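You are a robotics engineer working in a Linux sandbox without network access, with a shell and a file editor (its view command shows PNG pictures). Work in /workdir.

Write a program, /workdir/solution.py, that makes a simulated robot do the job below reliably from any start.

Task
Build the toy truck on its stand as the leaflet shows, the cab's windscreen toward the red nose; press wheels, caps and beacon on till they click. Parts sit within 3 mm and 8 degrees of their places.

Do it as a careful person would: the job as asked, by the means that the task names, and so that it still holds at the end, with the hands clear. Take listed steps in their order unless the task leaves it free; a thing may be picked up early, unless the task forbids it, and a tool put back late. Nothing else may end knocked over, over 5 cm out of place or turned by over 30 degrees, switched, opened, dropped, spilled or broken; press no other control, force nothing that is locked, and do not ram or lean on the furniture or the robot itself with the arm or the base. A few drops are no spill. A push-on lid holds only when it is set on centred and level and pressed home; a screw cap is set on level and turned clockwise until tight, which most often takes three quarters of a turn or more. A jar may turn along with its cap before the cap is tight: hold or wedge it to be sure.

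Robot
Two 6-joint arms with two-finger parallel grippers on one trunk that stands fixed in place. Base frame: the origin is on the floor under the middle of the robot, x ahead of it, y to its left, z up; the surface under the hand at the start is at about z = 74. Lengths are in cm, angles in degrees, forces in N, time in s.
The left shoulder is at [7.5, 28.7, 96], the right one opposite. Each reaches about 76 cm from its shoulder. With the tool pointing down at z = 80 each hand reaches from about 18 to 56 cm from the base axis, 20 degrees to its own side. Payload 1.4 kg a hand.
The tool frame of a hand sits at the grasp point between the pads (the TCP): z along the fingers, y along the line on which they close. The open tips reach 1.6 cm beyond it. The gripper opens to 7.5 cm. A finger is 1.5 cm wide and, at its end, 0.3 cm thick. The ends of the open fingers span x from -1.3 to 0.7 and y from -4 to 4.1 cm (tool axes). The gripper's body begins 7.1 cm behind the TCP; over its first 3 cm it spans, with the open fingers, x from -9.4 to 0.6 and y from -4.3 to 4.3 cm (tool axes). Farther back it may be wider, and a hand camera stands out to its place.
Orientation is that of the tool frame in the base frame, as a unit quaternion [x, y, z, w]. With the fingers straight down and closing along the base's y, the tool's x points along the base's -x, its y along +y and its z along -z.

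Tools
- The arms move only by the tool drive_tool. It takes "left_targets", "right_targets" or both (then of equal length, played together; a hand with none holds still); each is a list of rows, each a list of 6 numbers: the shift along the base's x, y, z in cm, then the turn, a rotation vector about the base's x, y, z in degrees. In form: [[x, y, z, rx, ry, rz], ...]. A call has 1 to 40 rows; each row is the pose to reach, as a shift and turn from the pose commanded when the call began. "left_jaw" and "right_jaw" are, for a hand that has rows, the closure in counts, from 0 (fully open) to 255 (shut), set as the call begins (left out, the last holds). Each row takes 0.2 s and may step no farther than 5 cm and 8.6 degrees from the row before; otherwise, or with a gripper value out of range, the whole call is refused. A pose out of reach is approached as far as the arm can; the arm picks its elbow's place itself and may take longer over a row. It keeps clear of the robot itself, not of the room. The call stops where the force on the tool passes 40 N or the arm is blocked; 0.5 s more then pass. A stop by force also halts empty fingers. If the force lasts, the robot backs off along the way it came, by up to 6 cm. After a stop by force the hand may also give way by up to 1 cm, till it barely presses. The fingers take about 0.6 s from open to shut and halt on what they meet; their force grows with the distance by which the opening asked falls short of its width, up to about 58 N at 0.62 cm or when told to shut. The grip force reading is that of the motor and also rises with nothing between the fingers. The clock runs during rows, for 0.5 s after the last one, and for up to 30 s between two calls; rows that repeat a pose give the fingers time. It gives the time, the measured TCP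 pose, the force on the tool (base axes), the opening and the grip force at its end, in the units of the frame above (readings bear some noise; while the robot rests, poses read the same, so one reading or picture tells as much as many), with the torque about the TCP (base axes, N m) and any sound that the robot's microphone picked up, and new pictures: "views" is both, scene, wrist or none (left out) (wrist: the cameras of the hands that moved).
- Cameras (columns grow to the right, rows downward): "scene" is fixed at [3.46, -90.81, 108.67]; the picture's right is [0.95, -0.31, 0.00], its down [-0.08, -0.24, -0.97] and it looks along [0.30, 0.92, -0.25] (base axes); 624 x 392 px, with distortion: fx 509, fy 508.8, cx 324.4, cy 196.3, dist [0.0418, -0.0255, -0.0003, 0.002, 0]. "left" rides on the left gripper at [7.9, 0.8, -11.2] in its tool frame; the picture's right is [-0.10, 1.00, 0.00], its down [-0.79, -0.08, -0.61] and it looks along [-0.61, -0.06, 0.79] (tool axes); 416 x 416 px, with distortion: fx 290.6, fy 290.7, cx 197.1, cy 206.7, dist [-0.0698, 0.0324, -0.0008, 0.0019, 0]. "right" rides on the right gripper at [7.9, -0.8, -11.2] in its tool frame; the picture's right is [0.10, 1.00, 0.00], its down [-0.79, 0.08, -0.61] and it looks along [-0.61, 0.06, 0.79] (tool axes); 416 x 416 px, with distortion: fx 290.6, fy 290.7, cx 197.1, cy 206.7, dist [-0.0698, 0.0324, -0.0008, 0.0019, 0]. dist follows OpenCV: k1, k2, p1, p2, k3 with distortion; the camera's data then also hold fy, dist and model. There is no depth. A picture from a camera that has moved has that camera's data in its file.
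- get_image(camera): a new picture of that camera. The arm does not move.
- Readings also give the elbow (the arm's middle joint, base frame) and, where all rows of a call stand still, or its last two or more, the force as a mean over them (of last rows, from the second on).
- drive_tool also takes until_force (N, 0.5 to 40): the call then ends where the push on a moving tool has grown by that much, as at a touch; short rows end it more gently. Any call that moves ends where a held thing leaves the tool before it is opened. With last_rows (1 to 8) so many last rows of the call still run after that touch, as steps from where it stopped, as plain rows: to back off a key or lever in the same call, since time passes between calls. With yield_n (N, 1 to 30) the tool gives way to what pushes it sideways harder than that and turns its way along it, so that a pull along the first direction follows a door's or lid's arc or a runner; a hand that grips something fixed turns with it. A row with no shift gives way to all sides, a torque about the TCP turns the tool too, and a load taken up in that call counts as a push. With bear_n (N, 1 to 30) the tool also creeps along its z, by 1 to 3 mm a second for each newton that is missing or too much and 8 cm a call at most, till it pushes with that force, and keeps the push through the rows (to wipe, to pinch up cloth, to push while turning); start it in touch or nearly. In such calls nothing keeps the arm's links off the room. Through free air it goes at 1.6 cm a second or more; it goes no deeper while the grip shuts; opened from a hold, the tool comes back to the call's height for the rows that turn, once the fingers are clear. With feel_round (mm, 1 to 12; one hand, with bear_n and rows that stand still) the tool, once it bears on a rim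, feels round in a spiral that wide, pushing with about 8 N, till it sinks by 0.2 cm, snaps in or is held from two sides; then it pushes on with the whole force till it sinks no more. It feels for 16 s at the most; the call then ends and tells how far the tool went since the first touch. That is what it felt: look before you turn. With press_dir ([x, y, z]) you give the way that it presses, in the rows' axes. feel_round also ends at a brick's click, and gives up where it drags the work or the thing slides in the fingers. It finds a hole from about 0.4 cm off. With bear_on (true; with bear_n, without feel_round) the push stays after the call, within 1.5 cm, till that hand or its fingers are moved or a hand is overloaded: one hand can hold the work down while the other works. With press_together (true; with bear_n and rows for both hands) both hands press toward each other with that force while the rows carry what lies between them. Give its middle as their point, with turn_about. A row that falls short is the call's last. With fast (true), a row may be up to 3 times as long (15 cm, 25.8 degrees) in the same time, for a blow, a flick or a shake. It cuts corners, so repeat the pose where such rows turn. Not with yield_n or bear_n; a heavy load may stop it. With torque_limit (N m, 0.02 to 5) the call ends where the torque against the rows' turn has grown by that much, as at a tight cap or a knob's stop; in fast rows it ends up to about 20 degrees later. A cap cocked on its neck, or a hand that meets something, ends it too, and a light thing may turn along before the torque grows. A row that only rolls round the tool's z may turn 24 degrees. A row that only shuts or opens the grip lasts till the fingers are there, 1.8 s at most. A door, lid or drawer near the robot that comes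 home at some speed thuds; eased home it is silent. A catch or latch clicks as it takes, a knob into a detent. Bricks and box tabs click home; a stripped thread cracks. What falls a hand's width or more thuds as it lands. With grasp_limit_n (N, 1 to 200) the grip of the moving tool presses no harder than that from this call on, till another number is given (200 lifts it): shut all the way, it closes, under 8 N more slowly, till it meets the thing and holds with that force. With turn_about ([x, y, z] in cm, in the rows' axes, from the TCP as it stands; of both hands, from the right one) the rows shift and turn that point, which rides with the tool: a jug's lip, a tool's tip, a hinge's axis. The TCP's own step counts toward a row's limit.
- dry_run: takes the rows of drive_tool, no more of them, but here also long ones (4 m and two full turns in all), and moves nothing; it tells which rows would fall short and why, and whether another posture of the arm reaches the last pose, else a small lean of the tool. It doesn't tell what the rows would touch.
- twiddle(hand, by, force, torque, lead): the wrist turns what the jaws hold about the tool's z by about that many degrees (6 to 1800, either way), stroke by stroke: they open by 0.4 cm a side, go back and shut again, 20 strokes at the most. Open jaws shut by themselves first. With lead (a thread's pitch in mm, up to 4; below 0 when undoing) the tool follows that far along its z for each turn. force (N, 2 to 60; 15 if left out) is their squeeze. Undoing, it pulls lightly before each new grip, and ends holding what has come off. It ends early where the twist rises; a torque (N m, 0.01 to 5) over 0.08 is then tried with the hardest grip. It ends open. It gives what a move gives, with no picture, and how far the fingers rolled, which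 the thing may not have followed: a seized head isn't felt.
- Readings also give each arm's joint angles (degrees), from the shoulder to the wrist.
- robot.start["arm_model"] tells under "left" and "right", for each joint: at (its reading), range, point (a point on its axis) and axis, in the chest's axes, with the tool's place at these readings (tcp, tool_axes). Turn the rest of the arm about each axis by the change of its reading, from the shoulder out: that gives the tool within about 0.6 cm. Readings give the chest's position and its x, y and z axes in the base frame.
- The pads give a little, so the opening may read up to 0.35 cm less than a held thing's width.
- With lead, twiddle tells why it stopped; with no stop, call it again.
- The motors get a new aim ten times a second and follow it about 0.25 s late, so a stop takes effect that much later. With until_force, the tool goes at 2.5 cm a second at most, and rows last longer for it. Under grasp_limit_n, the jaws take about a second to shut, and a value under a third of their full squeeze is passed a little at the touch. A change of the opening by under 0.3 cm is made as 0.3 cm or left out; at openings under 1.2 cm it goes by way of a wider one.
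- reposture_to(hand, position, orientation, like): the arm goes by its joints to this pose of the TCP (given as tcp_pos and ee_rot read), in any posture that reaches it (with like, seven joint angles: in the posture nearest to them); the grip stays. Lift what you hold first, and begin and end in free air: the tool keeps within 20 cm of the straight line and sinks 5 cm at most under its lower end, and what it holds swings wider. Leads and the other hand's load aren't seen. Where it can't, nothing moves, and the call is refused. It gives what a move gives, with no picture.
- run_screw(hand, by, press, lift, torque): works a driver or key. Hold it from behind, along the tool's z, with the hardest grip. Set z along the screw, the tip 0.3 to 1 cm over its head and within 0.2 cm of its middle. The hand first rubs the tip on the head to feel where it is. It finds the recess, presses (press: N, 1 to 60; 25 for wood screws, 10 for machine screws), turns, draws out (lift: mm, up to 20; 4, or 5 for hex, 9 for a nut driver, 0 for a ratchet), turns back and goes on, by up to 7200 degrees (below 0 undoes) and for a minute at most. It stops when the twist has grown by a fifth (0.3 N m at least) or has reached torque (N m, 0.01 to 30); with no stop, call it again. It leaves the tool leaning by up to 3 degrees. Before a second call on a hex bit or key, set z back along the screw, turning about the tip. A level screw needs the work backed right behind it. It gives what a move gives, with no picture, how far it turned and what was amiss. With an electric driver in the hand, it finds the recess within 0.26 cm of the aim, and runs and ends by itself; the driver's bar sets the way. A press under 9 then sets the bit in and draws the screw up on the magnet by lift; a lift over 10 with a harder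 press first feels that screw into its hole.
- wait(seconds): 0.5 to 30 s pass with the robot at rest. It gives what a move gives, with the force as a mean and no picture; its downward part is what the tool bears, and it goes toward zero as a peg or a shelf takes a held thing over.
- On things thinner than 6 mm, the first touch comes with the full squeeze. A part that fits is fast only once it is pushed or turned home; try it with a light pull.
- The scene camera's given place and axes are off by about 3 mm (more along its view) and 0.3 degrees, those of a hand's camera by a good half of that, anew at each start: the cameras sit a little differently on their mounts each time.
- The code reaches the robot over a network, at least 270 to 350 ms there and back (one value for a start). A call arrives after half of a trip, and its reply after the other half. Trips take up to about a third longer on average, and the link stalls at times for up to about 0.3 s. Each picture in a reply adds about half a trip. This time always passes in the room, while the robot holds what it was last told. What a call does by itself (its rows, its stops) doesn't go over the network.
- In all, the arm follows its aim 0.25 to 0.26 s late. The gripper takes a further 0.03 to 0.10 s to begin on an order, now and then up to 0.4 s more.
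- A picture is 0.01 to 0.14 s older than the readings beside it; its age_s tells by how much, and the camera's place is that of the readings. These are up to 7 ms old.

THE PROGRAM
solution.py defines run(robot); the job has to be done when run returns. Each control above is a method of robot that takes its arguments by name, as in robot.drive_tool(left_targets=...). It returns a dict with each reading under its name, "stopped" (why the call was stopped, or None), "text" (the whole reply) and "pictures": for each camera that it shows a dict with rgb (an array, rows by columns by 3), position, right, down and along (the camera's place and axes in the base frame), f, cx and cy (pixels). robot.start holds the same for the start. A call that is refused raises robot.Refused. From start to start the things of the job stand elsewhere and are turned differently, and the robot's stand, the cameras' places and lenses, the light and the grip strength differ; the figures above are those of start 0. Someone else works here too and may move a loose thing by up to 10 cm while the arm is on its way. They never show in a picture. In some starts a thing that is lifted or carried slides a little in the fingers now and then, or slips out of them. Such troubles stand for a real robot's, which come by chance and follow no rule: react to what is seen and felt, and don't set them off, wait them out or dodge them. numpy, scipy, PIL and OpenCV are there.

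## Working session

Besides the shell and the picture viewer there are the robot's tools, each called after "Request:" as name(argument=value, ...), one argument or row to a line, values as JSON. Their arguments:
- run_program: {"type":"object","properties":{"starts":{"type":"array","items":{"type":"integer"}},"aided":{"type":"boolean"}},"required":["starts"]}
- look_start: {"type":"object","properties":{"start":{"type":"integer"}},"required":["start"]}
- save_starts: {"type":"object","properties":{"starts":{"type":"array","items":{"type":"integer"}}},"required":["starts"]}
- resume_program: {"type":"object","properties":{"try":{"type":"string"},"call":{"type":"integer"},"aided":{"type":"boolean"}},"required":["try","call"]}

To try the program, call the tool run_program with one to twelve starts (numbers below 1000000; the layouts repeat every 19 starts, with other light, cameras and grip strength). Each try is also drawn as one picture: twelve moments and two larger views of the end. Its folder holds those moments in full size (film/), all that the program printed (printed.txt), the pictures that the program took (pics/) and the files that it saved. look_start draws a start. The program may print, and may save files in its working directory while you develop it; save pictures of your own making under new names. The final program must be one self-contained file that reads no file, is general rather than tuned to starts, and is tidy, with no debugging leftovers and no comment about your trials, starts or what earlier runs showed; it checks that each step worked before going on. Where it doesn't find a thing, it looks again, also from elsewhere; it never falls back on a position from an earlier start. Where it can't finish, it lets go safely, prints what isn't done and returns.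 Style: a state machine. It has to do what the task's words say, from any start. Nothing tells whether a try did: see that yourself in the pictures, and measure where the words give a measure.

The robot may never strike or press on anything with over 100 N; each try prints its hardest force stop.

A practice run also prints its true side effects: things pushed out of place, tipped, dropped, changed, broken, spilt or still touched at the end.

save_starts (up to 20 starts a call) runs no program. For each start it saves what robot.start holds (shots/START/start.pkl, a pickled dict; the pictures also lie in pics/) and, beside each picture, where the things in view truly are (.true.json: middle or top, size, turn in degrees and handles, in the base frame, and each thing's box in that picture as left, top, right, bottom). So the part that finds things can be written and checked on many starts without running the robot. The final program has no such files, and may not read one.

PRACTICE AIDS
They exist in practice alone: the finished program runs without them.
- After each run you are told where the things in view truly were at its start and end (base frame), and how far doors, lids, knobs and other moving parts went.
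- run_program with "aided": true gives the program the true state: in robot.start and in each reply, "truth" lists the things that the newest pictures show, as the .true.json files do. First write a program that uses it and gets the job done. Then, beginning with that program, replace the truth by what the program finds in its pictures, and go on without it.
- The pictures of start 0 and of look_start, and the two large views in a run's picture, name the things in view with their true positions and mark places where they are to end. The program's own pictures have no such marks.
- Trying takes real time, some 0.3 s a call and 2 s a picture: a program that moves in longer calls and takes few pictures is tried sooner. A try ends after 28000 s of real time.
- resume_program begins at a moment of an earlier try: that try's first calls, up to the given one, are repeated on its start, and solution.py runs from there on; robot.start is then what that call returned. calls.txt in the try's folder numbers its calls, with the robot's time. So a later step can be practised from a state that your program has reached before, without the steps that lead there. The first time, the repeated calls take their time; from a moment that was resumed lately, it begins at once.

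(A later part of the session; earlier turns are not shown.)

Request:
run_program(
  starts=[12,7,3,18],
)

```text
start 12: the program ran to its end; ended at 371 s after 126 calls; force stops 0; side effects: none; picture: runs/014_start12/film.png
truly, at the start (base frame, cm): drive motor middle [60.3, 25.2, 75.6], turned 100.0 degrees; drive motor middle [31.7, 31.7, 75.6], turned -3.0 degrees; drive motor middle [50.0, 24.1, 76.7], turned -164.0 degrees; drive motor middle [55.8, 13.2, 76.7], turned 40.0 degrees; spacer middle [30.3, 8.2, 76.2], turned 134.0 degrees; spacer middle [54.8, -33.3, 76.2], turned 133.0 degrees; spacer middle [29.4, -42.4, 75.1], turned 133.0 degrees; spacer middle [41.5, -38.3, 75.1], turned 106.0 degrees; truck deck middle [34.0, -3.5, 76.6], turned -91.0 degrees; truck cab middle [50.3, -25.8, 77.3], turned 158.0 degrees; battery pack middle [54.7, -19.0, 75.9], turned 132.0 degrees; bottle cap wheel middle [32.9, 23.2, 75.9], turned -52.0 degrees; bottle cap wheel middle [29.2, 14.7, 75.9], turned -31.0 degrees; bottle cap wheel middle [49.9, 33.3, 74.8], turned 168.0 degrees; bottle cap wheel middle [40.7, 13.1, 75.9], turned -179.0 degrees; post cap middle [41.1, -19.1, 75.8], turned 28.0 degrees
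truly, at the end (base frame, cm): drive motor middle [60.3, 25.2, 75.6], turned 100.0 degrees; drive motor middle [31.7, 31.7, 75.6], turned -3.0 degrees; drive motor middle [51.3, 0.7, 78.2], turned -89.0 degrees; drive motor middle [55.8, 13.2, 76.7], turned 40.0 degrees; spacer middle [30.3, 8.2, 76.2], turned 134.0 degrees; spacer middle [54.8, -33.3, 76.2], turned 133.0 degrees; spacer middle [29.4, -42.4, 75.1], turned 133.0 degrees; spacer middle [41.5, -38.3, 75.1], turned 106.0 degrees; truck deck middle [34.0, -3.5, 76.6], turned -91.0 degrees; truck cab middle [50.3, -25.8, 77.3], turned 158.0 degrees; battery pack middle [54.7, -19.0, 75.9], turned 132.0 degrees; bottle cap wheel middle [32.9, 23.2, 75.9], turned -52.0 degrees; bottle cap wheel middle [29.2, 14.7, 75.9], turned -31.0 degrees; bottle cap wheel middle [49.9, 33.3, 74.8], turned 168.0 degrees; bottle cap wheel middle [52.7, 2.8, 78.2], turned -89.0 degrees; post cap middle [41.1, -19.1, 75.8], turned 28.0 degrees
Setback: no clear way for the left hand.
Setback: no clear way for the left hand.
Setback: no clear way for the left hand.
Setback: the wheel did not click.
Not done: 1 of 1, wheel.
Not done: 1 of 1, motor.
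Not done: 1 of 1, wheel.
Not done: 1 of 1, motor.
Not done: 1 of 1, wheel.
Not done: 1 of 1, motor.
Not done: 1 of 1, wheel.
calls 126 real 303 cpu 32

start 7: the program ran to its end; ended at 412 s after 141 calls; force stops 0; side effects: none; picture: runs/014_start7/film.png
truly, at the start (base frame, cm): drive motor middle [44.8, 28.2, 76.7], turned -83.0 degrees; drive motor middle [37.5, 16.3, 76.7], turned -147.0 degrees; drive motor middle [26.3, 38.8, 75.6], turned 91.0 degrees; drive motor middle [45.2, 19.5, 76.7], turned -85.0 degrees; spacer middle [30.9, -15.2, 76.2], turned 141.0 degrees; spacer middle [32.1, -33.2, 75.1], turned -65.0 degrees; spacer middle [20.8, -33.9, 75.1], turned 102.0 degrees; truck deck middle [24.0, 1.5, 76.6], turned -91.0 degrees; truck cab middle [36.5, -16.5, 77.3], turned -174.0 degrees; battery pack middle [44.9, -16.2, 75.9], turned -89.0 degrees; bottle cap wheel middle [18.7, 35.2, 75.9], turned 147.0 degrees; bottle cap wheel middle [20.8, 18.3, 75.9], turned -107.0 degrees; bottle cap wheel middle [38.3, 38.8, 74.8], turned -149.0 degrees; bottle cap wheel middle [38.6, 27.0, 75.9], turned -28.0 degrees; post cap middle [33.5, -21.5, 75.8], turned -132.0 degrees; post cap middle [40.6, -16.3, 75.8], turned 179.0 degrees
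truly, at the end (base frame, cm): drive motor middle [44.8, 28.2, 76.7], turned -83.0 degrees; drive motor middle [41.2, -2.8, 78.2], turned 88.0 degrees; drive motor middle [26.3, 38.8, 75.6], turned 91.0 degrees; spacer middle [30.9, -15.2, 76.2], turned 141.0 degrees; spacer middle [32.1, -33.2, 75.1], turned -65.0 degrees; spacer middle [20.8, -33.9, 75.1], turned 102.0 degrees; truck deck middle [24.0, 1.5, 76.6], turned -91.0 degrees; truck cab middle [36.5, -16.5, 77.3], turned -174.0 degrees; battery pack middle [44.9, -16.2, 75.9], turned -89.0 degrees; bottle cap wheel middle [20.8, 18.3, 75.9], turned -107.0 degrees; bottle cap wheel middle [42.6, -4.9, 78.2], turned -92.0 degrees; post cap middle [33.5, -21.5, 75.8], turned -132.0 degrees; post cap middle [40.6, -16.3, 75.8], turned 179.0 degrees; post cap middle [19.3, -26.2, 75.8], turned 42.0 degrees; post cap middle [24.0, -24.1, 75.8], turned 65.0 degrees; beacon middle [21.3, -37.9, 74.8], turned 177.0 degrees
Setback: no clear way for the left hand.
Setback: the left hand cannot reach that far.
Setback: no clear way for the left hand.
Setback: the left hand cannot reach that far.
Setback: no clear way for the left hand.
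Setback: the wheel did not click.
calls 141 real 353 cpu 35

start 3: the program ran to its end; ended at 417 s after 147 calls; force stops 0; side effects: none; picture: runs/014_start3/film.png
truly, at the start (base frame, cm): drive motor middle [46.8, 33.3, 76.7], turned 156.0 degrees; drive motor middle [45.2, 17.8, 76.7], turned -173.0 degrees; drive motor middle [41.0, 39.1, 75.6], turned 28.0 degrees; drive motor middle [29.1, 20.9, 76.7], turned -98.0 degrees; spacer middle [44.9, -23.4, 76.2], turned -4.0 degrees; spacer middle [43.7, -19.7, 76.2], turned -149.0 degrees; spacer middle [33.0, -34.2, 75.1], turned 130.0 degrees; spacer middle [25.7, -29.5, 76.2], turned -63.0 degrees; truck deck middle [24.0, 1.5, 76.6], turned -91.0 degrees; truck cab middle [33.0, -19.7, 77.3], turned 115.0 degrees; battery pack middle [47.9, -11.1, 75.9], turned -66.0 degrees; bottle cap wheel middle [24.2, 38.6, 74.8], turned 0.0 degrees; bottle cap wheel middle [22.4, 16.2, 75.9], turned 75.0 degrees; bottle cap wheel middle [31.1, 34.4, 75.9], turned -70.0 degrees; bottle cap wheel middle [21.1, 31.4, 75.9], turned -26.0 degrees; post cap middle [36.0, -14.0, 75.8], turned 86.0 degrees
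truly, at the end (base frame, cm): drive motor middle [46.8, 33.3, 76.7], turned 156.0 degrees; drive motor middle [45.2, 17.8, 76.7], turned -173.0 degrees; drive motor middle [41.0, 39.1, 75.6], turned 28.0 degrees; drive motor middle [29.1, 20.9, 76.7], turned -98.0 degrees; spacer middle [36.3, 9.9, 78.2], turned 143.0 degrees; spacer middle [36.0, -6.9, 78.2], turned -48.0 degrees; spacer middle [39.8, -6.9, 78.2], turned -102.0 degrees; truck deck middle [38.0, 1.5, 79.9], turned -91.0 degrees; truck cab middle [33.0, -19.7, 77.3], turned 115.0 degrees; battery pack middle [47.9, -11.1, 75.9], turned -66.0 degrees; bottle cap wheel middle [24.2, 38.6, 74.8], turned 0.0 degrees; bottle cap wheel middle [22.4, 16.2, 75.9], turned 75.0 degrees; bottle cap wheel middle [31.1, 34.4, 75.9], turned -70.0 degrees; bottle cap wheel middle [21.1, 31.4, 75.9], turned -26.0 degrees; post cap middle [39.8, -6.9, 80.5], turned -169.0 degrees; post cap middle [43.8, -31.5, 75.8], turned -43.0 degrees
Setback: the cap did not click.
Setback: the cap did not click.
Setback: the cap did not click.
Not done: 4 of 4, cap.
Not done: 1 of 1, battery.
Not done: 1 of 1, cab.
Not done: 1 of 1, beacon.
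calls 147 real 369 cpu 32

start 18: the program ran to its end; ended at 387 s after 139 calls; force stops 0; side effects: none; picture: runs/014_start18/film.png
truly, at the start (base frame, cm): drive motor middle [33.7, 29.5, 75.6], turned 28.0 degrees; drive motor middle [43.9, 9.5, 76.7], turned -94.0 degrees; drive motor middle [56.6, 19.0, 75.6], turned -54.0 degrees; drive motor middle [50.2, 9.5, 76.7], turned -85.0 degrees; spacer middle [53.4, -18.4, 76.2], turned -18.0 degrees; spacer middle [41.4, -31.8, 76.2], turned 21.0 degrees; spacer middle [23.9, -44.8, 75.1], turned -9.0 degrees; truck deck middle [29.0, -8.5, 76.6], turned -91.0 degrees; truck cab middle [39.5, -24.1, 77.3], turned 65.0 degrees; battery pack middle [28.4, -27.0, 75.9], turned -68.0 degrees; bottle cap wheel middle [27.8, 21.9, 75.9], turned 98.0 degrees; bottle cap wheel middle [38.4, 7.1, 75.9], turned 173.0 degrees; bottle cap wheel middle [49.1, 29.6, 74.8], turned 177.0 degrees; bottle cap wheel middle [37.9, 16.8, 75.9], turned 127.0 degrees; post cap middle [48.4, -27.5, 75.8], turned 3.0 degrees; post cap middle [41.9, -43.6, 74.7], turned -160.0 degrees
truly, at the end (base frame, cm): drive motor middle [33.7, 29.5, 75.6], turned 28.0 degrees; drive motor middle [43.9, 9.5, 76.7], turned -94.0 degrees; drive motor middle [56.6, 19.0, 75.6], turned -54.0 degrees; drive motor middle [50.2, 9.5, 76.7], turned -85.0 degrees; spacer middle [41.4, -16.9, 78.2], turned 141.0 degrees; spacer middle [45.2, -16.8, 78.2], turned 164.0 degrees; spacer middle [40.8, -0.1, 78.2], turned 126.0 degrees; truck deck middle [43.0, -8.4, 79.9], turned -88.0 degrees; truck cab middle [39.5, -24.1, 77.3], turned 65.0 degrees; battery pack middle [28.4, -27.0, 75.9], turned -68.0 degrees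; bottle cap wheel middle [27.8, 21.9, 75.9], turned 98.0 degrees; bottle cap wheel middle [38.4, 7.1, 75.9], turned 173.0 degrees; bottle cap wheel middle [49.1, 29.6, 74.8], turned 177.0 degrees; bottle cap wheel middle [37.9, 16.8, 75.9], turned 127.0 degrees; post cap middle [45.2, -16.8, 80.5], turned -58.0 degrees; post cap middle [48.4, -27.5, 75.8], turned 3.0 degrees
Setback: the cap did not click.
Setback: the cap did not click.
Setback: the cap did not click.
Not done: 4 of 4, cap.
Not done: 1 of 1, battery.
Not done: 1 of 1, cab.
Not done: 1 of 1, beacon.
calls 139 real 343 cpu 32
```

```bash
cd /workdir; ls; wc -l src/*; ls runs | tail -20; cat rec.py; cat e2.py
```

```text
ba.pkl
ba.py
build.py
c1.py
cal0.pkl
cams0.pkl
dev.py
e1.py
e2.py
e3.py
e4.py
ed.py
g1.py
geo.py
kin.py
m2.py
m3.py
mont.py
pics
rec.py
replay.py
runs
sheet.py
shots
show.py
solution.py
src
src_bak1
start0
t1.py
t10.py
t11.py
t12.py
t13.py
t14.py
t15.py
t16.py
t17.py
t18.py
t19.py
t2.py
t20.py
t21.py
t3.py
t4.py
t5.py
t6.py
t7.py
t8.py
t9.py
v
xlib.py
   109 src/a_geom.py
   151 src/b_shapes.py
   179 src/c_parts.py
   276 src/d_vision.py
    75 src/e_arm.py
   158 src/f_belief.py
   363 src/g_scene.py
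   175 src/h_room.py
   195 src/i_hand.py
   342 src/j_plan.py
   389 src/k_job.py
  2412 total
005_start0
006_start0
006_start13
006_start9
007_start0
007_start12
008_start0
009_start12
009_start18
009_start3
009_start7
010_start12
011_start12
012_start18
012_start3
013_start12
014_start12
014_start18
014_start3
014_start7
import pickle, time, traceback, os, sys, types, re
np.set_printoptions(precision=2,suppress=True,linewidth=220)
cv2.setNumThreads(1)
START=int(re.findall(r'start(\d+)',os.getcwd())[0]) if 'start' in os.getcwd() else -1
class Rec:
    def __init__(s,robot):
        s.robot=robot; s.start=robot.start; s.Refused=robot.Refused; s.log=[]; s.t0=time.time(); s.inside=0; s.n=0; s.keep('start',{},robot.start)
    def keep(s,n,kw,r):
        r=dict(r); r['pictures']={k:dict(p,rgb=cv2.imencode('.png',p['rgb'],[cv2.IMWRITE_PNG_COMPRESSION,1])[1]) for k,p in r.get('pictures',{}).items() if k!='scene'}
        s.last=r
        with open('log.pkl','ab') as f: pickle.dump((n,kw,r),f)
    def __getattr__(s,name):
        if name.startswith('__'): raise AttributeError(name)
        def call(**kw):
            if s.n>=s.limit or os.path.exists('/workdir/STOP'): raise RuntimeError('dev limit')
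            t=time.time(); r=getattr(s.robot,name)(**kw); s.inside+=time.time()-t; s.n+=1; s.keep(name,kw,r)
            note('  #%d %s stop=%s'%(s.n,name,r.get('stopped'))) if r.get('stopped') else None
            return r
        return call
KINDS={k.name:k for k in [CHASSIS,MAT,LEAFLET]+LOOSE_KINDS}
class Pk(pickle.Pickler):
    def persistent_id(s,o):
        if isinstance(o,Kind): return ('kind',o.name)
        if isinstance(o,Shape):
            for k in KINDS.values():
                if k.shape is o: return ('shape',k.name)
        if isinstance(o,Rec): return ('robot',0)
        if isinstance(o,(View,Patch,Edges)): return ('none',0)
        if isinstance(o,type) and globals().get(o.__name__) is o and o.__module__==Job.__module__: return ('class',o.__name__)
        if isinstance(o,dict) and 'pictures' in o: return ('dict',{k:v for k,v in o.items() if k!='pictures'})
class Up(pickle.Unpickler):
    def persistent_load(s,p):
        return {'kind':lambda:KINDS[p[1]],'shape':lambda:KINDS[p[1]].shape,'robot':lambda:s.robot,'none':lambda:None,'class':lambda:globals()[p[1]],'dict':lambda:p[1]}[p[0]]()
def note(*a):
    with open('notes.txt','a') as f: print(*a,file=f)
def checkpoint(job,robot,state):
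    os.makedirs('ck',exist_ok=True)
    for l in job.scene.lenses.values(): l.__dict__.setdefault('x',0)
    maps={h:(l.__dict__.pop('maps'),l.__dict__.pop('inside')) for h,l in job.scene.lenses.items()}
    with open('ck/%d.pkl'%robot.n,'wb') as f: Pk(f).dump((job,state))
    for h,l in job.scene.lenses.items(): l.maps,l.inside=maps[h]
    if not os.path.exists('ck/maps.pkl'): pickle.dump(maps,open('ck/maps.pkl','wb'))
def restore(folder,n,robot):
    u=Up(open('%s/ck/%d.pkl'%(folder,n),'rb')); u.robot=robot; job,state=u.load(); maps=pickle.load(open(folder+'/ck/maps.pkl','rb'))
    for h,l in job.scene.lenses.items(): l.maps,l.inside=maps[h]
    if robot: robot.n=n; open('first.txt','w').write(str(n))
    return job,state
def brief(v): return ' '.join('%s:%.2f/%d/%.0f%s'%(str(k)[:3],x.quality,x.support,x.surprise,'' if x.taken else '!') for k,x in v.fits.items() if x.expected>8)
ROBOT=[None]
_observe=Scene.observe
def _obs(self,hand,picture):
    v=_observe(self,hand,picture); n=ROBOT[0].n; note('  #%d %s %s'%(n,hand[0],brief(v)))
    with open('seen.pkl','ab') as f: pickle.dump((n,hand,v.camera,self.lenses[hand].casts[-15:],self.frame(hand),self.openings[hand],[(t.kind.name,self.frame(t),t in v.fits and v.fits[t].taken) for t in self.things]),f)
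    return v
Scene.observe=_obs
def extra(r): return ' | '.join(l for l in r['text'].split('\n') if not re.match(r'(left|right|chest|clock|head|stops so|taken)',l) or 'out of reach' in l)[:200]
def offs(job):
    seat=job.seat; F=job.scene.frame(job.thing); S=seat.pose()@job.spin; B=job.scene.frame(seat.base.thing)[:3,:3]
    tw=twist_between(S,F); r=job.hand.reading; h=job.hand.name
    ang=angle_between(F[:3,2],S[:3,2])/DEG if job.thing.kind.spun else B.T@tw[3:]/DEG
    return '#%d off %s ang %s F %s w %.2f %s'%(ROBOT[0].n,B.T@tw[:3],np.round(ang,1),(B.T@np.array(r[h+'_ft_force'])).round(0),r[h+'_grip_width'],extra(r))
STATES='survey choose search study plan pick put_down bring insert release check squeeze press recover finish'.split()
def wrap(name):
    f=getattr(Job,name)
    def g(self):
        if name not in ('choose','plan','release'): checkpoint(self,ROBOT[0],name)
        note('%s @%d %s %s'%(name,ROBOT[0].n,self.thing,self.hand))
        if name=='release': note('  I in',offs(self))
        try: r=f(self)
        except Setback as e: note('  SETBACK @%d %s: %s'%(ROBOT[0].n,name,e)); raise
        if name=='plan' and self.move and r==self.pick:
            m=self.move; note('  move',self.thing,m.hand,'w',m.width,'cost %.1f'%m.cost,'z',(m.source@m.grasp)[:3,2],(m.target@m.grasp)[:3,2],'from',m.source[:3,3].round(1),'to',m.target[:3,3].round(1),'seat' if m.seat else 'rest')
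        if name=='check': note('  I sits',self.thing,offs(self))
        return r
    g.__name__=name; setattr(Job,name,g)
def after(cls,name,fn):
    f=getattr(cls,name)
    def g(self,*a,**k):
        r=f(self,*a,**k); fn(self,r,*a); return r
    setattr(cls,name,g)
JOB=[None]
after(Job,'line_up',lambda s,r,o:note('  I mouth',s.thing,offs(s)))
after(Hand,'advance',lambda s,r,*a:note('  I   adv',offs(JOB[0])) if s.load and JOB[0].seat and JOB[0].spin is not None else None)
after(Hand,'push',lambda s,r,*a:note('  I push #%d'%ROBOT[0].n,r,a[2],s.tool[:3,3]-a[0][:3,3],extra(s.reading)))
after(Hand,'jaws',lambda s,r,*a:note('  I jaws #%d'%ROBOT[0].n,s.opening,extra(s.reading)) if a[0]==0 else None)
after(Scene,'relocate',lambda s,r,v,t,d:note('  relocate',t,r))
def start_job(robot,resume=None,limit=1500,prepare=None):
    r=Rec(robot); ROBOT[0]=r; r.limit=limit
    for s in STATES: wrap(s)
    try:
        if resume: job,state=restore('/workdir/runs/'+resume[0],resume[1],r); state=resume[2] if len(resume)>2 else state
        else: job,state=Job(r),'find_chassis'
        JOB[0]=job
        if prepare: prepare(job)
        job.run(getattr(job,state))
    except Exception: print(traceback.format_exc()[-400:]); note(traceback.format_exc())
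    print('calls',r.n,'real %.0f cpu %.0f'%(time.time()-r.t0,time.process_time()))
Job.PATIENCE=3
_survey=Job.survey
def survey(self):
    r=_survey(self)
    if START in (12,7): self.steps=[[self.steps[k][i]] for i in ((2,3,0,1) if START==12 else (0,1,2,3)) for k in (0,1)]
    else: self.steps=self.steps[2:]
    return r
Job.survey=survey
def run(robot): start_job(robot,limit=420)
```

```bash
cd /workdir; cat src/k_job.py
```

```text
# ---------------------------------------------------------------- the job

class Job:
    """A state machine: each state is a method that gives the next one, and a setback leads to recover."""

    SURVEY = [(13, -15), (15, 3), (31, 6), (29, -14), (44, -13), (44, 5)]
    SEARCH = [(0, 0), (0, -9), (-7, 3), (7, 3), (-7, -3), (7, -3)]
    PECKS = [(0, 0), (0, 0), (0, 1), (0, -1), (1, 0), (-1, 0), (0, 2), (0, -2), (1, 1), (-1, -1), (1, -1), (-1, 1)]
    PATIENCE = 12

    def __init__(self, robot):
        self.scene = Scene(robot.start)
        self.hands = {name: Hand(robot, self.scene, name) for name in SIDES}
        self.hand = self.hands['right']
        self.steps, self.failures, self.sweeps = [], 0, 0
        self.seats = self.seat = self.thing = self.move = self.spin = None
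        for hand in self.hands.values():
            hand.take(robot.start)
            self.scene.check_fingers(hand.view)

    def run(self, state):
        while state:
            try:
                state = state()
            except Setback as setback:
                print('Setback: %s.' % setback)
                self.failures += 1
                state = self.recover if self.failures < self.PATIENCE + 3 else None

    # ------------------------------------------------------------ helpers

    def use(self, name):
        """Makes one hand the working one and parks the other."""
        for hand in self.hands.values():
            if hand.name != name:
                self.hand = hand
                hand.park()
        self.hand = self.hands[name]
        return self.hand

    def nearer(self, point):
        """The hand to look at a point with: the working one, unless the point is far on the other side."""
        side = self.hand.side * (1 if self.hand.side * point[1] > -8 else -1)
        return self.use('left' if side > 0 else 'right')

    def wanted(self):
        """The kinds of which not all parts are known."""
        return [kind for kind in LOOSE_KINDS if sum(thing.sure for thing in self.scene.of_kind(kind)) < kind.count]

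    def glance(self, point, distance, steepness, azimuth=None, kinds=None, keen=False):
        view = self.hand.look_at(point, distance, steepness * DEG, None if azimuth is None else azimuth * DEG)
        if view:
            self.scene.check_fingers(view)
            if not self.scene.leaflet:
                self.scene.find_leaflet(view)
            self.scene.discover(view, self.wanted() if kinds is None else kinds, keen)
        return view

    def bearing(self, point):
        """The direction, in degrees, from the working arm's shoulder to a point."""
        return np.arctan2(point[1] - self.hand.side * SHOULDER[1], point[0] - SHOULDER[0]) / DEG

    def loose(self):
        return [thing for thing in self.scene.of_kind(self.seats[0].kind) if not thing.fitted]

    def aim(self, frame):
        """The tool's pose at which the held part has this pose; a round one may spin to suit the planned grasp."""
        grip = self.hand.grip
        if self.thing.kind.spun:
            planned = inverse(self.move.grasp)
            grip = pose(grip[:3, 3], swing(planned[:3, 2], grip[:3, 2]) @ planned[:3, :3])
        return frame @ inverse(grip)

    def before(self, short, offset=0.0):
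        """The tool's pose with the held part this far short of its seat."""
        return self.aim(shifted(self.seat.pose(short) @ self.spin, offset))

    def slipped_out(self):
        return self.hand.opening < self.move.width - 0.45

    def watch_load(self):
        """Follows the held part in the last picture, in case it has slid in the fingers."""
        hand = self.hand
        if self.slipped_out():
            raise Setback('the %s slipped out of the fingers' % self.thing)
        fit = hand.view.fits.get(self.thing)
        if fit and fit.expected > 8 and (not fit.taken or fit.surprise > 12):
            self.scene.relocate(hand.view, self.thing, spread([0.25, 0.01, 0.25], [1, 10, 1], hand.tool[:3, :3]))

    def allow_slip(self):
        self.scene.belief.loosen(self.thing, spread([0.05, 0.002, 0.05], [0.2, 2, 0.2]))

    def let_go(self, parent, doubt, frame=None):
        """Opens the fingers and lifts the hand; the part is expected to stay, or to settle in the given pose."""
        hand, belief = self.hand, self.scene.belief
        belief.hand_over(self.thing, parent)
        if frame is not None:
            belief.put(self.thing, inverse(self.scene.frame(parent)) @ frame, np.zeros((6, 6)), parent)
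        belief.loosen(self.thing, doubt)
        hand.load = None
        hand.jaws(min(self.move.width + 0.6, OPEN))
        hand.rise(look=True)

    def vacate(self, seat):
        """Takes a seat, and all that rests on its part, to be empty again."""
        for other in sum(self.steps, []):
            if other.base is seat and other.thing:
                self.vacate(other)
        self.scene.belief.hand_over(seat.thing, None)
        seat.thing.fitted = seat.thing.sure = seat.done = False
        seat.thing = None

    def sits(self, seat, views=3):
        """Looks, from more than one side if need be, whether a part is in its seat."""
        scene, thing = self.scene, seat.thing
        for azimuth in (None, 50, -50, 0)[:views + 1]:
            if azimuth is not None:
                point = scene.frame(thing)[:3, 3]
                self.nearer(point)
                scene.belief.loosen(thing, spread(0.05, 1.5))
                if not self.glance(point, 17, 60, self.bearing(point) + azimuth, []):
                    continue
                if not self.hand.sees(thing):
                    scene.relocate(self.hand.view, thing, spread(0.3, 10))
            if self.hand.sees(thing) and seat.holds(scene.frame(thing)):
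                return True
        return False

    # ------------------------------------------------------------ finding things

    def find_chassis(self):
        for name, point in (('right', (45, -3)), ('left', (50, 3)), ('right', (38, -10)), ('left', (40, 8))):
            view = self.use(name).look_at(np.r_[point, CHASSIS_LEVEL], 36, 68 * DEG, 0)
            if view and self.scene.find_chassis(view):
                self.steps = leaflet_steps(self.scene)
                return self.survey
        return self.finish

    def survey(self):
        """Each hand looks at the chassis from several sides, which calibrates it, and then over its half of the table."""
        scene = self.scene
        for name in ('right', 'left'):
            side = self.use(name).side
            for distance, steepness, azimuth in ((28, 68, -20), (22, 50, -60), (22, 45, 10), (20, 70, -90)):
                self.glance(scene.frame(scene.chassis)[:3, 3], distance, steepness, side * azimuth, [])
            self.glance(apply(scene.frame(scene.chassis), (0, -14, 0)), 26, 75, 0)
            for along, across in self.SURVEY:
                self.glance(apply(scene.frame(scene.mat), (-side * along, across, 0)), 27, 72, 0)
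        for deck in scene.of_kind(DECK):
            scene.deck_rests = inverse(scene.frame(scene.chassis)) @ scene.frame(deck)
        return self.choose

    def choose(self):
        """Takes up the first step of the leaflet that is not done."""
        self.seats = next(filter(None, ([seat for seat in step if not seat.done] for step in self.steps)), None)
        if not self.seats or self.failures >= self.PATIENCE:
            return self.finish
        for seat in self.seats:
            if seat.thing:
                self.seat, self.thing = seat, seat.thing
                return self.check
        if not self.loose():
            return self.search
        self.thing = max(self.loose(), key=lambda thing: thing.quality + 0.1 * min(thing.sightings, 3) - 0.3 * thing.troubles)
        return self.study

    def search(self):
        """Looks for a missing part: first where there was a sign of one, then all over the table."""
        scene, kind = self.scene, self.seats[0].kind
        points = [point for other, point in reversed(scene.hints) if other is kind]
        scene.hints = [hint for hint in scene.hints if hint[0] is not kind]
        views = [(point, distance, azimuth) for point in points for distance, azimuth in ((26, 0), (19, 60))]
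        for side in sorted((1, -1), key=lambda side: side != self.hand.side) if not points else ():
            for along, across in [(0, -12), (5, 8)] + self.SURVEY:
                offset = np.array(self.SEARCH[self.sweeps % len(self.SEARCH)])
                views.append((apply(scene.frame(scene.mat), (*(offset + (-side * along, across)), 0)), 24, (50, -50, 0)[self.sweeps % 3]))
        for point, distance, azimuth in views:
            self.nearer(point)
            self.glance(point, distance, 70, self.bearing(point) + azimuth, [kind], keen=bool(points))
            if self.loose():
                for rest in points[1:]:
                    scene.hint(kind, rest)
                return self.choose
        if points:
            return self.search
        self.sweeps += 1
        self.failures += 2
        return self.choose

    def study(self):
        """Looks closely at the part till two pictures agree on it and, if it has a hole, on which end that is."""
        scene, thing = self.scene, self.thing
        self.nearer(scene.frame(thing)[:3, 3])
        for azimuth in (-40, 40, -90, 90, 0):
            frame = scene.frame(thing)
            bearing, steepness = self.bearing(frame[:3, 3]) + azimuth, 62
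            if thing.kind in HOLLOW and abs(frame[2, 2]) < 0.6 and azimuth:
                along = np.arctan2(frame[1, 2], frame[0, 2]) / DEG
                bearing, steepness = bearing + (along - bearing + 90) % 180 - 90, 45
            view = self.glance(frame[:3, 3], 19, steepness, bearing)
            if thing not in scene.things:
                return self.choose
            if view and scene.review(view, thing) and (thing.kind not in HOLLOW or scene.check_ends(view, thing)):
                thing.sure = True
                return self.plan
            if thing.misses > 1:
                break
        scene.forget(thing)
        raise Setback('the %s is not to be seen clearly' % thing)

    def plan(self):
        self.move = Planner(self.scene, self.thing, self.seats, self.failures).plan()
        if not self.move:
            self.thing.troubles += 1
            raise Setback('no way to take the %s' % self.thing)
        self.seat = self.move.seat
        return self.pick

    # ------------------------------------------------------------ carrying

    def pick(self):
        scene, thing, move = self.scene, self.thing, self.move
        scene.belief.values[thing] = scene.belief.values[thing] @ inverse(scene.frame(thing)) @ move.source
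        hand = self.use(move.hand)
        hand.reach(shifted(scene.frame(thing) @ move.grasp, 3.5 * EZ), look=True, opening=move.opening)
        if thing not in scene.things or thing.misses:
            return self.study if thing in scene.things else self.choose
        hand.take_slack(-EZ)
        hand.approach(shifted(scene.frame(thing) @ move.grasp, 1.3 * EZ), -EZ, 2.0, look=True)
        if thing not in scene.things:
            raise Setback('the %s is gone' % thing)
        hand.approach(scene.frame(thing) @ move.grasp, -EZ, 1.3)
        hand.jaws(0)
        if not -0.45 < hand.opening - move.width < 0.2:
            hand.jaws(move.opening)
            thing.troubles += 1
            scene.belief.loosen(thing, spread(0.5, 15))
            raise Setback('the fingers missed the %s' % thing)
        scene.grasp(hand.name, thing, move.grasp[:3, 1])
        hand.load = thing
        hand.rise(look=True)
        self.watch_load()
        return self.bring if move.seat else self.put_down

    def put_down(self):
        """Sets the part down on the mat, to take it again in a better way."""
        hand, target = self.hand, self.move.target
        self.allow_slip()
        hand.reach(self.aim(shifted(target, 2 * EZ)), look=True)
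        self.watch_load()
        hand.take_slack(-EZ)
        hand.advance(self.aim(target), 0.5)
        self.let_go(None, spread(0.2, 10))
        return self.study if self.thing in self.scene.things else self.choose

    def bring(self):
        """Carries the part to a point above the mouth of its seat."""
        hand, seat = self.hand, self.seat
        self.spin = inverse(seat.pose(seat.short)) @ self.move.target
        self.allow_slip()
        hand.reach(shifted(self.before(seat.stroke + 1.0), 1.5 * EZ), look=True)
        self.watch_load()
        hand.take_slack(seat.inward)
        return self.insert

    def line_up(self, offset):
        """Brings the part up to the mouth, again and again, till the pictures show it in line."""
        hand, seat = self.hand, self.seat
        for attempt in range(5):
            hand.approach(self.before(seat.stroke + 0.3, offset), seat.inward, sway=0.2, look=True)
            self.watch_load()
            error = twist_between(hand.tool, self.before(seat.stroke + 0.3, offset))
            shape = self.thing.shape
            points = apply(self.scene.frame(self.thing), -shape.half[2:, None] * EZ if self.thing.kind.spun else shape.corners)
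            misses = np.cross(error[:3] + np.cross(error[3:], points - hand.tool[:3, 3]), seat.inward)
            if np.linalg.norm(misses, axis=1).max() < 0.05 + 0.004 * shape.radius + 0.015 * attempt:
                break

    def insert(self):
        """Feels for the mouth with light pushes, a little aside each time, and slides the part in."""
        hand, seat, scene = self.hand, self.seat, self.scene
        across = scene.frame(seat.base.thing)[:3, :2]
        for peck in self.PECKS:
            offset = across @ peck * 0.1
            self.line_up(offset)
            hand.advance(self.before(seat.probe, offset))
            left = (scene.frame(self.thing)[:3, 3] - seat.pose()[:3, 3]) @ -seat.inward
            aside = np.linalg.norm((scene.frame(self.thing)[:3, 3] - seat.pose()[:3, 3]) @ across)
            if left < seat.entered and aside < 0.4 and not self.slipped_out():
                if seat.probe > seat.short:
                    hand.advance(self.before(seat.short, offset), 0.6)
                return self.release
            hand.advance(self.before(seat.stroke + 0.6, offset), 0.6)
            self.allow_slip()
            if seat.kind is WHEEL:
                scene.belief.loosen(seat.base.thing, spread(0.06, 1.5))
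        raise Setback('the %s does not go in' % self.thing)

    def release(self):
        hand, seat, thing = self.hand, self.seat, self.thing
        seat.thing, thing.fitted = thing, True
        if seat.kind is WHEEL:
            hand.advance(shifted(hand.tool, 0.15 * seat.inward))
            self.scene.belief.loosen(seat.base.thing, spread(0.08, 2))
        self.let_go(seat.base.thing, spread(0.1, 3), seat.pose(seat.short * seat.push_fit) @ self.spin)
        return self.check

    def check(self):
        """Makes sure by sight that the part sits in its seat."""
        seat = self.seat
        if not self.sits(seat):
            self.vacate(seat)
            raise Setback('the %s does not sit in its place' % self.thing)
        if seat.push_fit and not seat.done:
            return self.squeeze if seat.kind is WHEEL else self.press
        seat.done, self.failures, self.sweeps = True, 0, 0
        return self.choose

    # ------------------------------------------------------------ pressing home

    def come_down(self, poses, opening, without):
        """Brings a hand to just above the best of these poses, and gives that pose in the frame of the seat's base."""
        scene, base = self.scene, self.seat.base.thing
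        name, tool = best_pose(scene, poses, opening, without, self.hand.name)
        local = inverse(scene.frame(base)) @ tool
        hand = self.use(name)
        hand.reach(shifted(tool, 3 * EZ), look=True, opening=opening)
        hand.take_slack(-EZ)
        hand.approach(shifted(scene.frame(base) @ local, 1.2 * EZ), -EZ, 1.8, look=True)
        return local

    def squeeze(self):
        """Presses a wheel onto its axle between the fingers, so that nothing pushes on the truck."""
        scene, seat = self.scene, self.seat
        local = self.come_down(squeezing_poses(seat), 5.2, [seat.thing, seat.base.thing])
        hand = self.hand
        hand.approach(scene.frame(seat.base.thing) @ local, -EZ, 1.2)
        hand.jaws(0)
        clicked = hand.clicked
        hand.jaws(5.0)
        scene.belief.loosen(seat.base.thing, spread(0.08, 2))
        return self.pressed(clicked)

    def press(self):
        """Presses a cap or the beacon down with the shut fingertips."""
        scene, seat = self.scene, self.seat
        local = self.come_down(pressing_poses(seat), 0, [seat.thing])
        hand, tool = self.hand, scene.frame(seat.base.thing) @ local
        hand.approach(shifted(tool, 0.4 * EZ), -EZ, 0.8)
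        hand.advance(tool)
        return self.pressed(any(hand.push(shifted(tool, -0.1 * EZ), FINGERTIPS, -force * EZ) for force in (18, 30)))

    def pressed(self, clicked):
        seat = self.seat
        if clicked:
            seat.done = True
            self.scene.belief.put(seat.thing, seat.frame, spread(0.04, 1), seat.base.thing)
        self.hand.rise(look=True)
        if not clicked:
            raise Setback('the %s did not click' % self.thing)
        return self.check

    # ------------------------------------------------------------ setbacks and the end

    def recover(self):
        """Backs off, and gets the hand empty: a held part goes back to where it was taken."""
        hand, scene = self.hand, self.scene
        if hand.load and self.slipped_out():
            scene.forget(hand.load)
            hand.load = None
        if hand.tool[2, 3] < CRUISE + 4:
            hand.rise(2.8)
        if not hand.load:
            return self.choose if self.steps else self.find_chassis
        self.thing.troubles += 1
        self.move.target = shifted(self.move.source, 0.1 * EZ)
        return self.put_down

    def finish(self):
        """Takes the hands away, and tells what is not done."""
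        for step in self.steps:
            if not all(seat.done for seat in step):
                print('Not done: %d of %d, %s.' % (sum(not seat.done for seat in step), len(step), step[0].kind))
        if not self.steps:
            print('Not done: the chassis was not found.')
        for hand in self.hands.values():
            hand.park()
        return None
```

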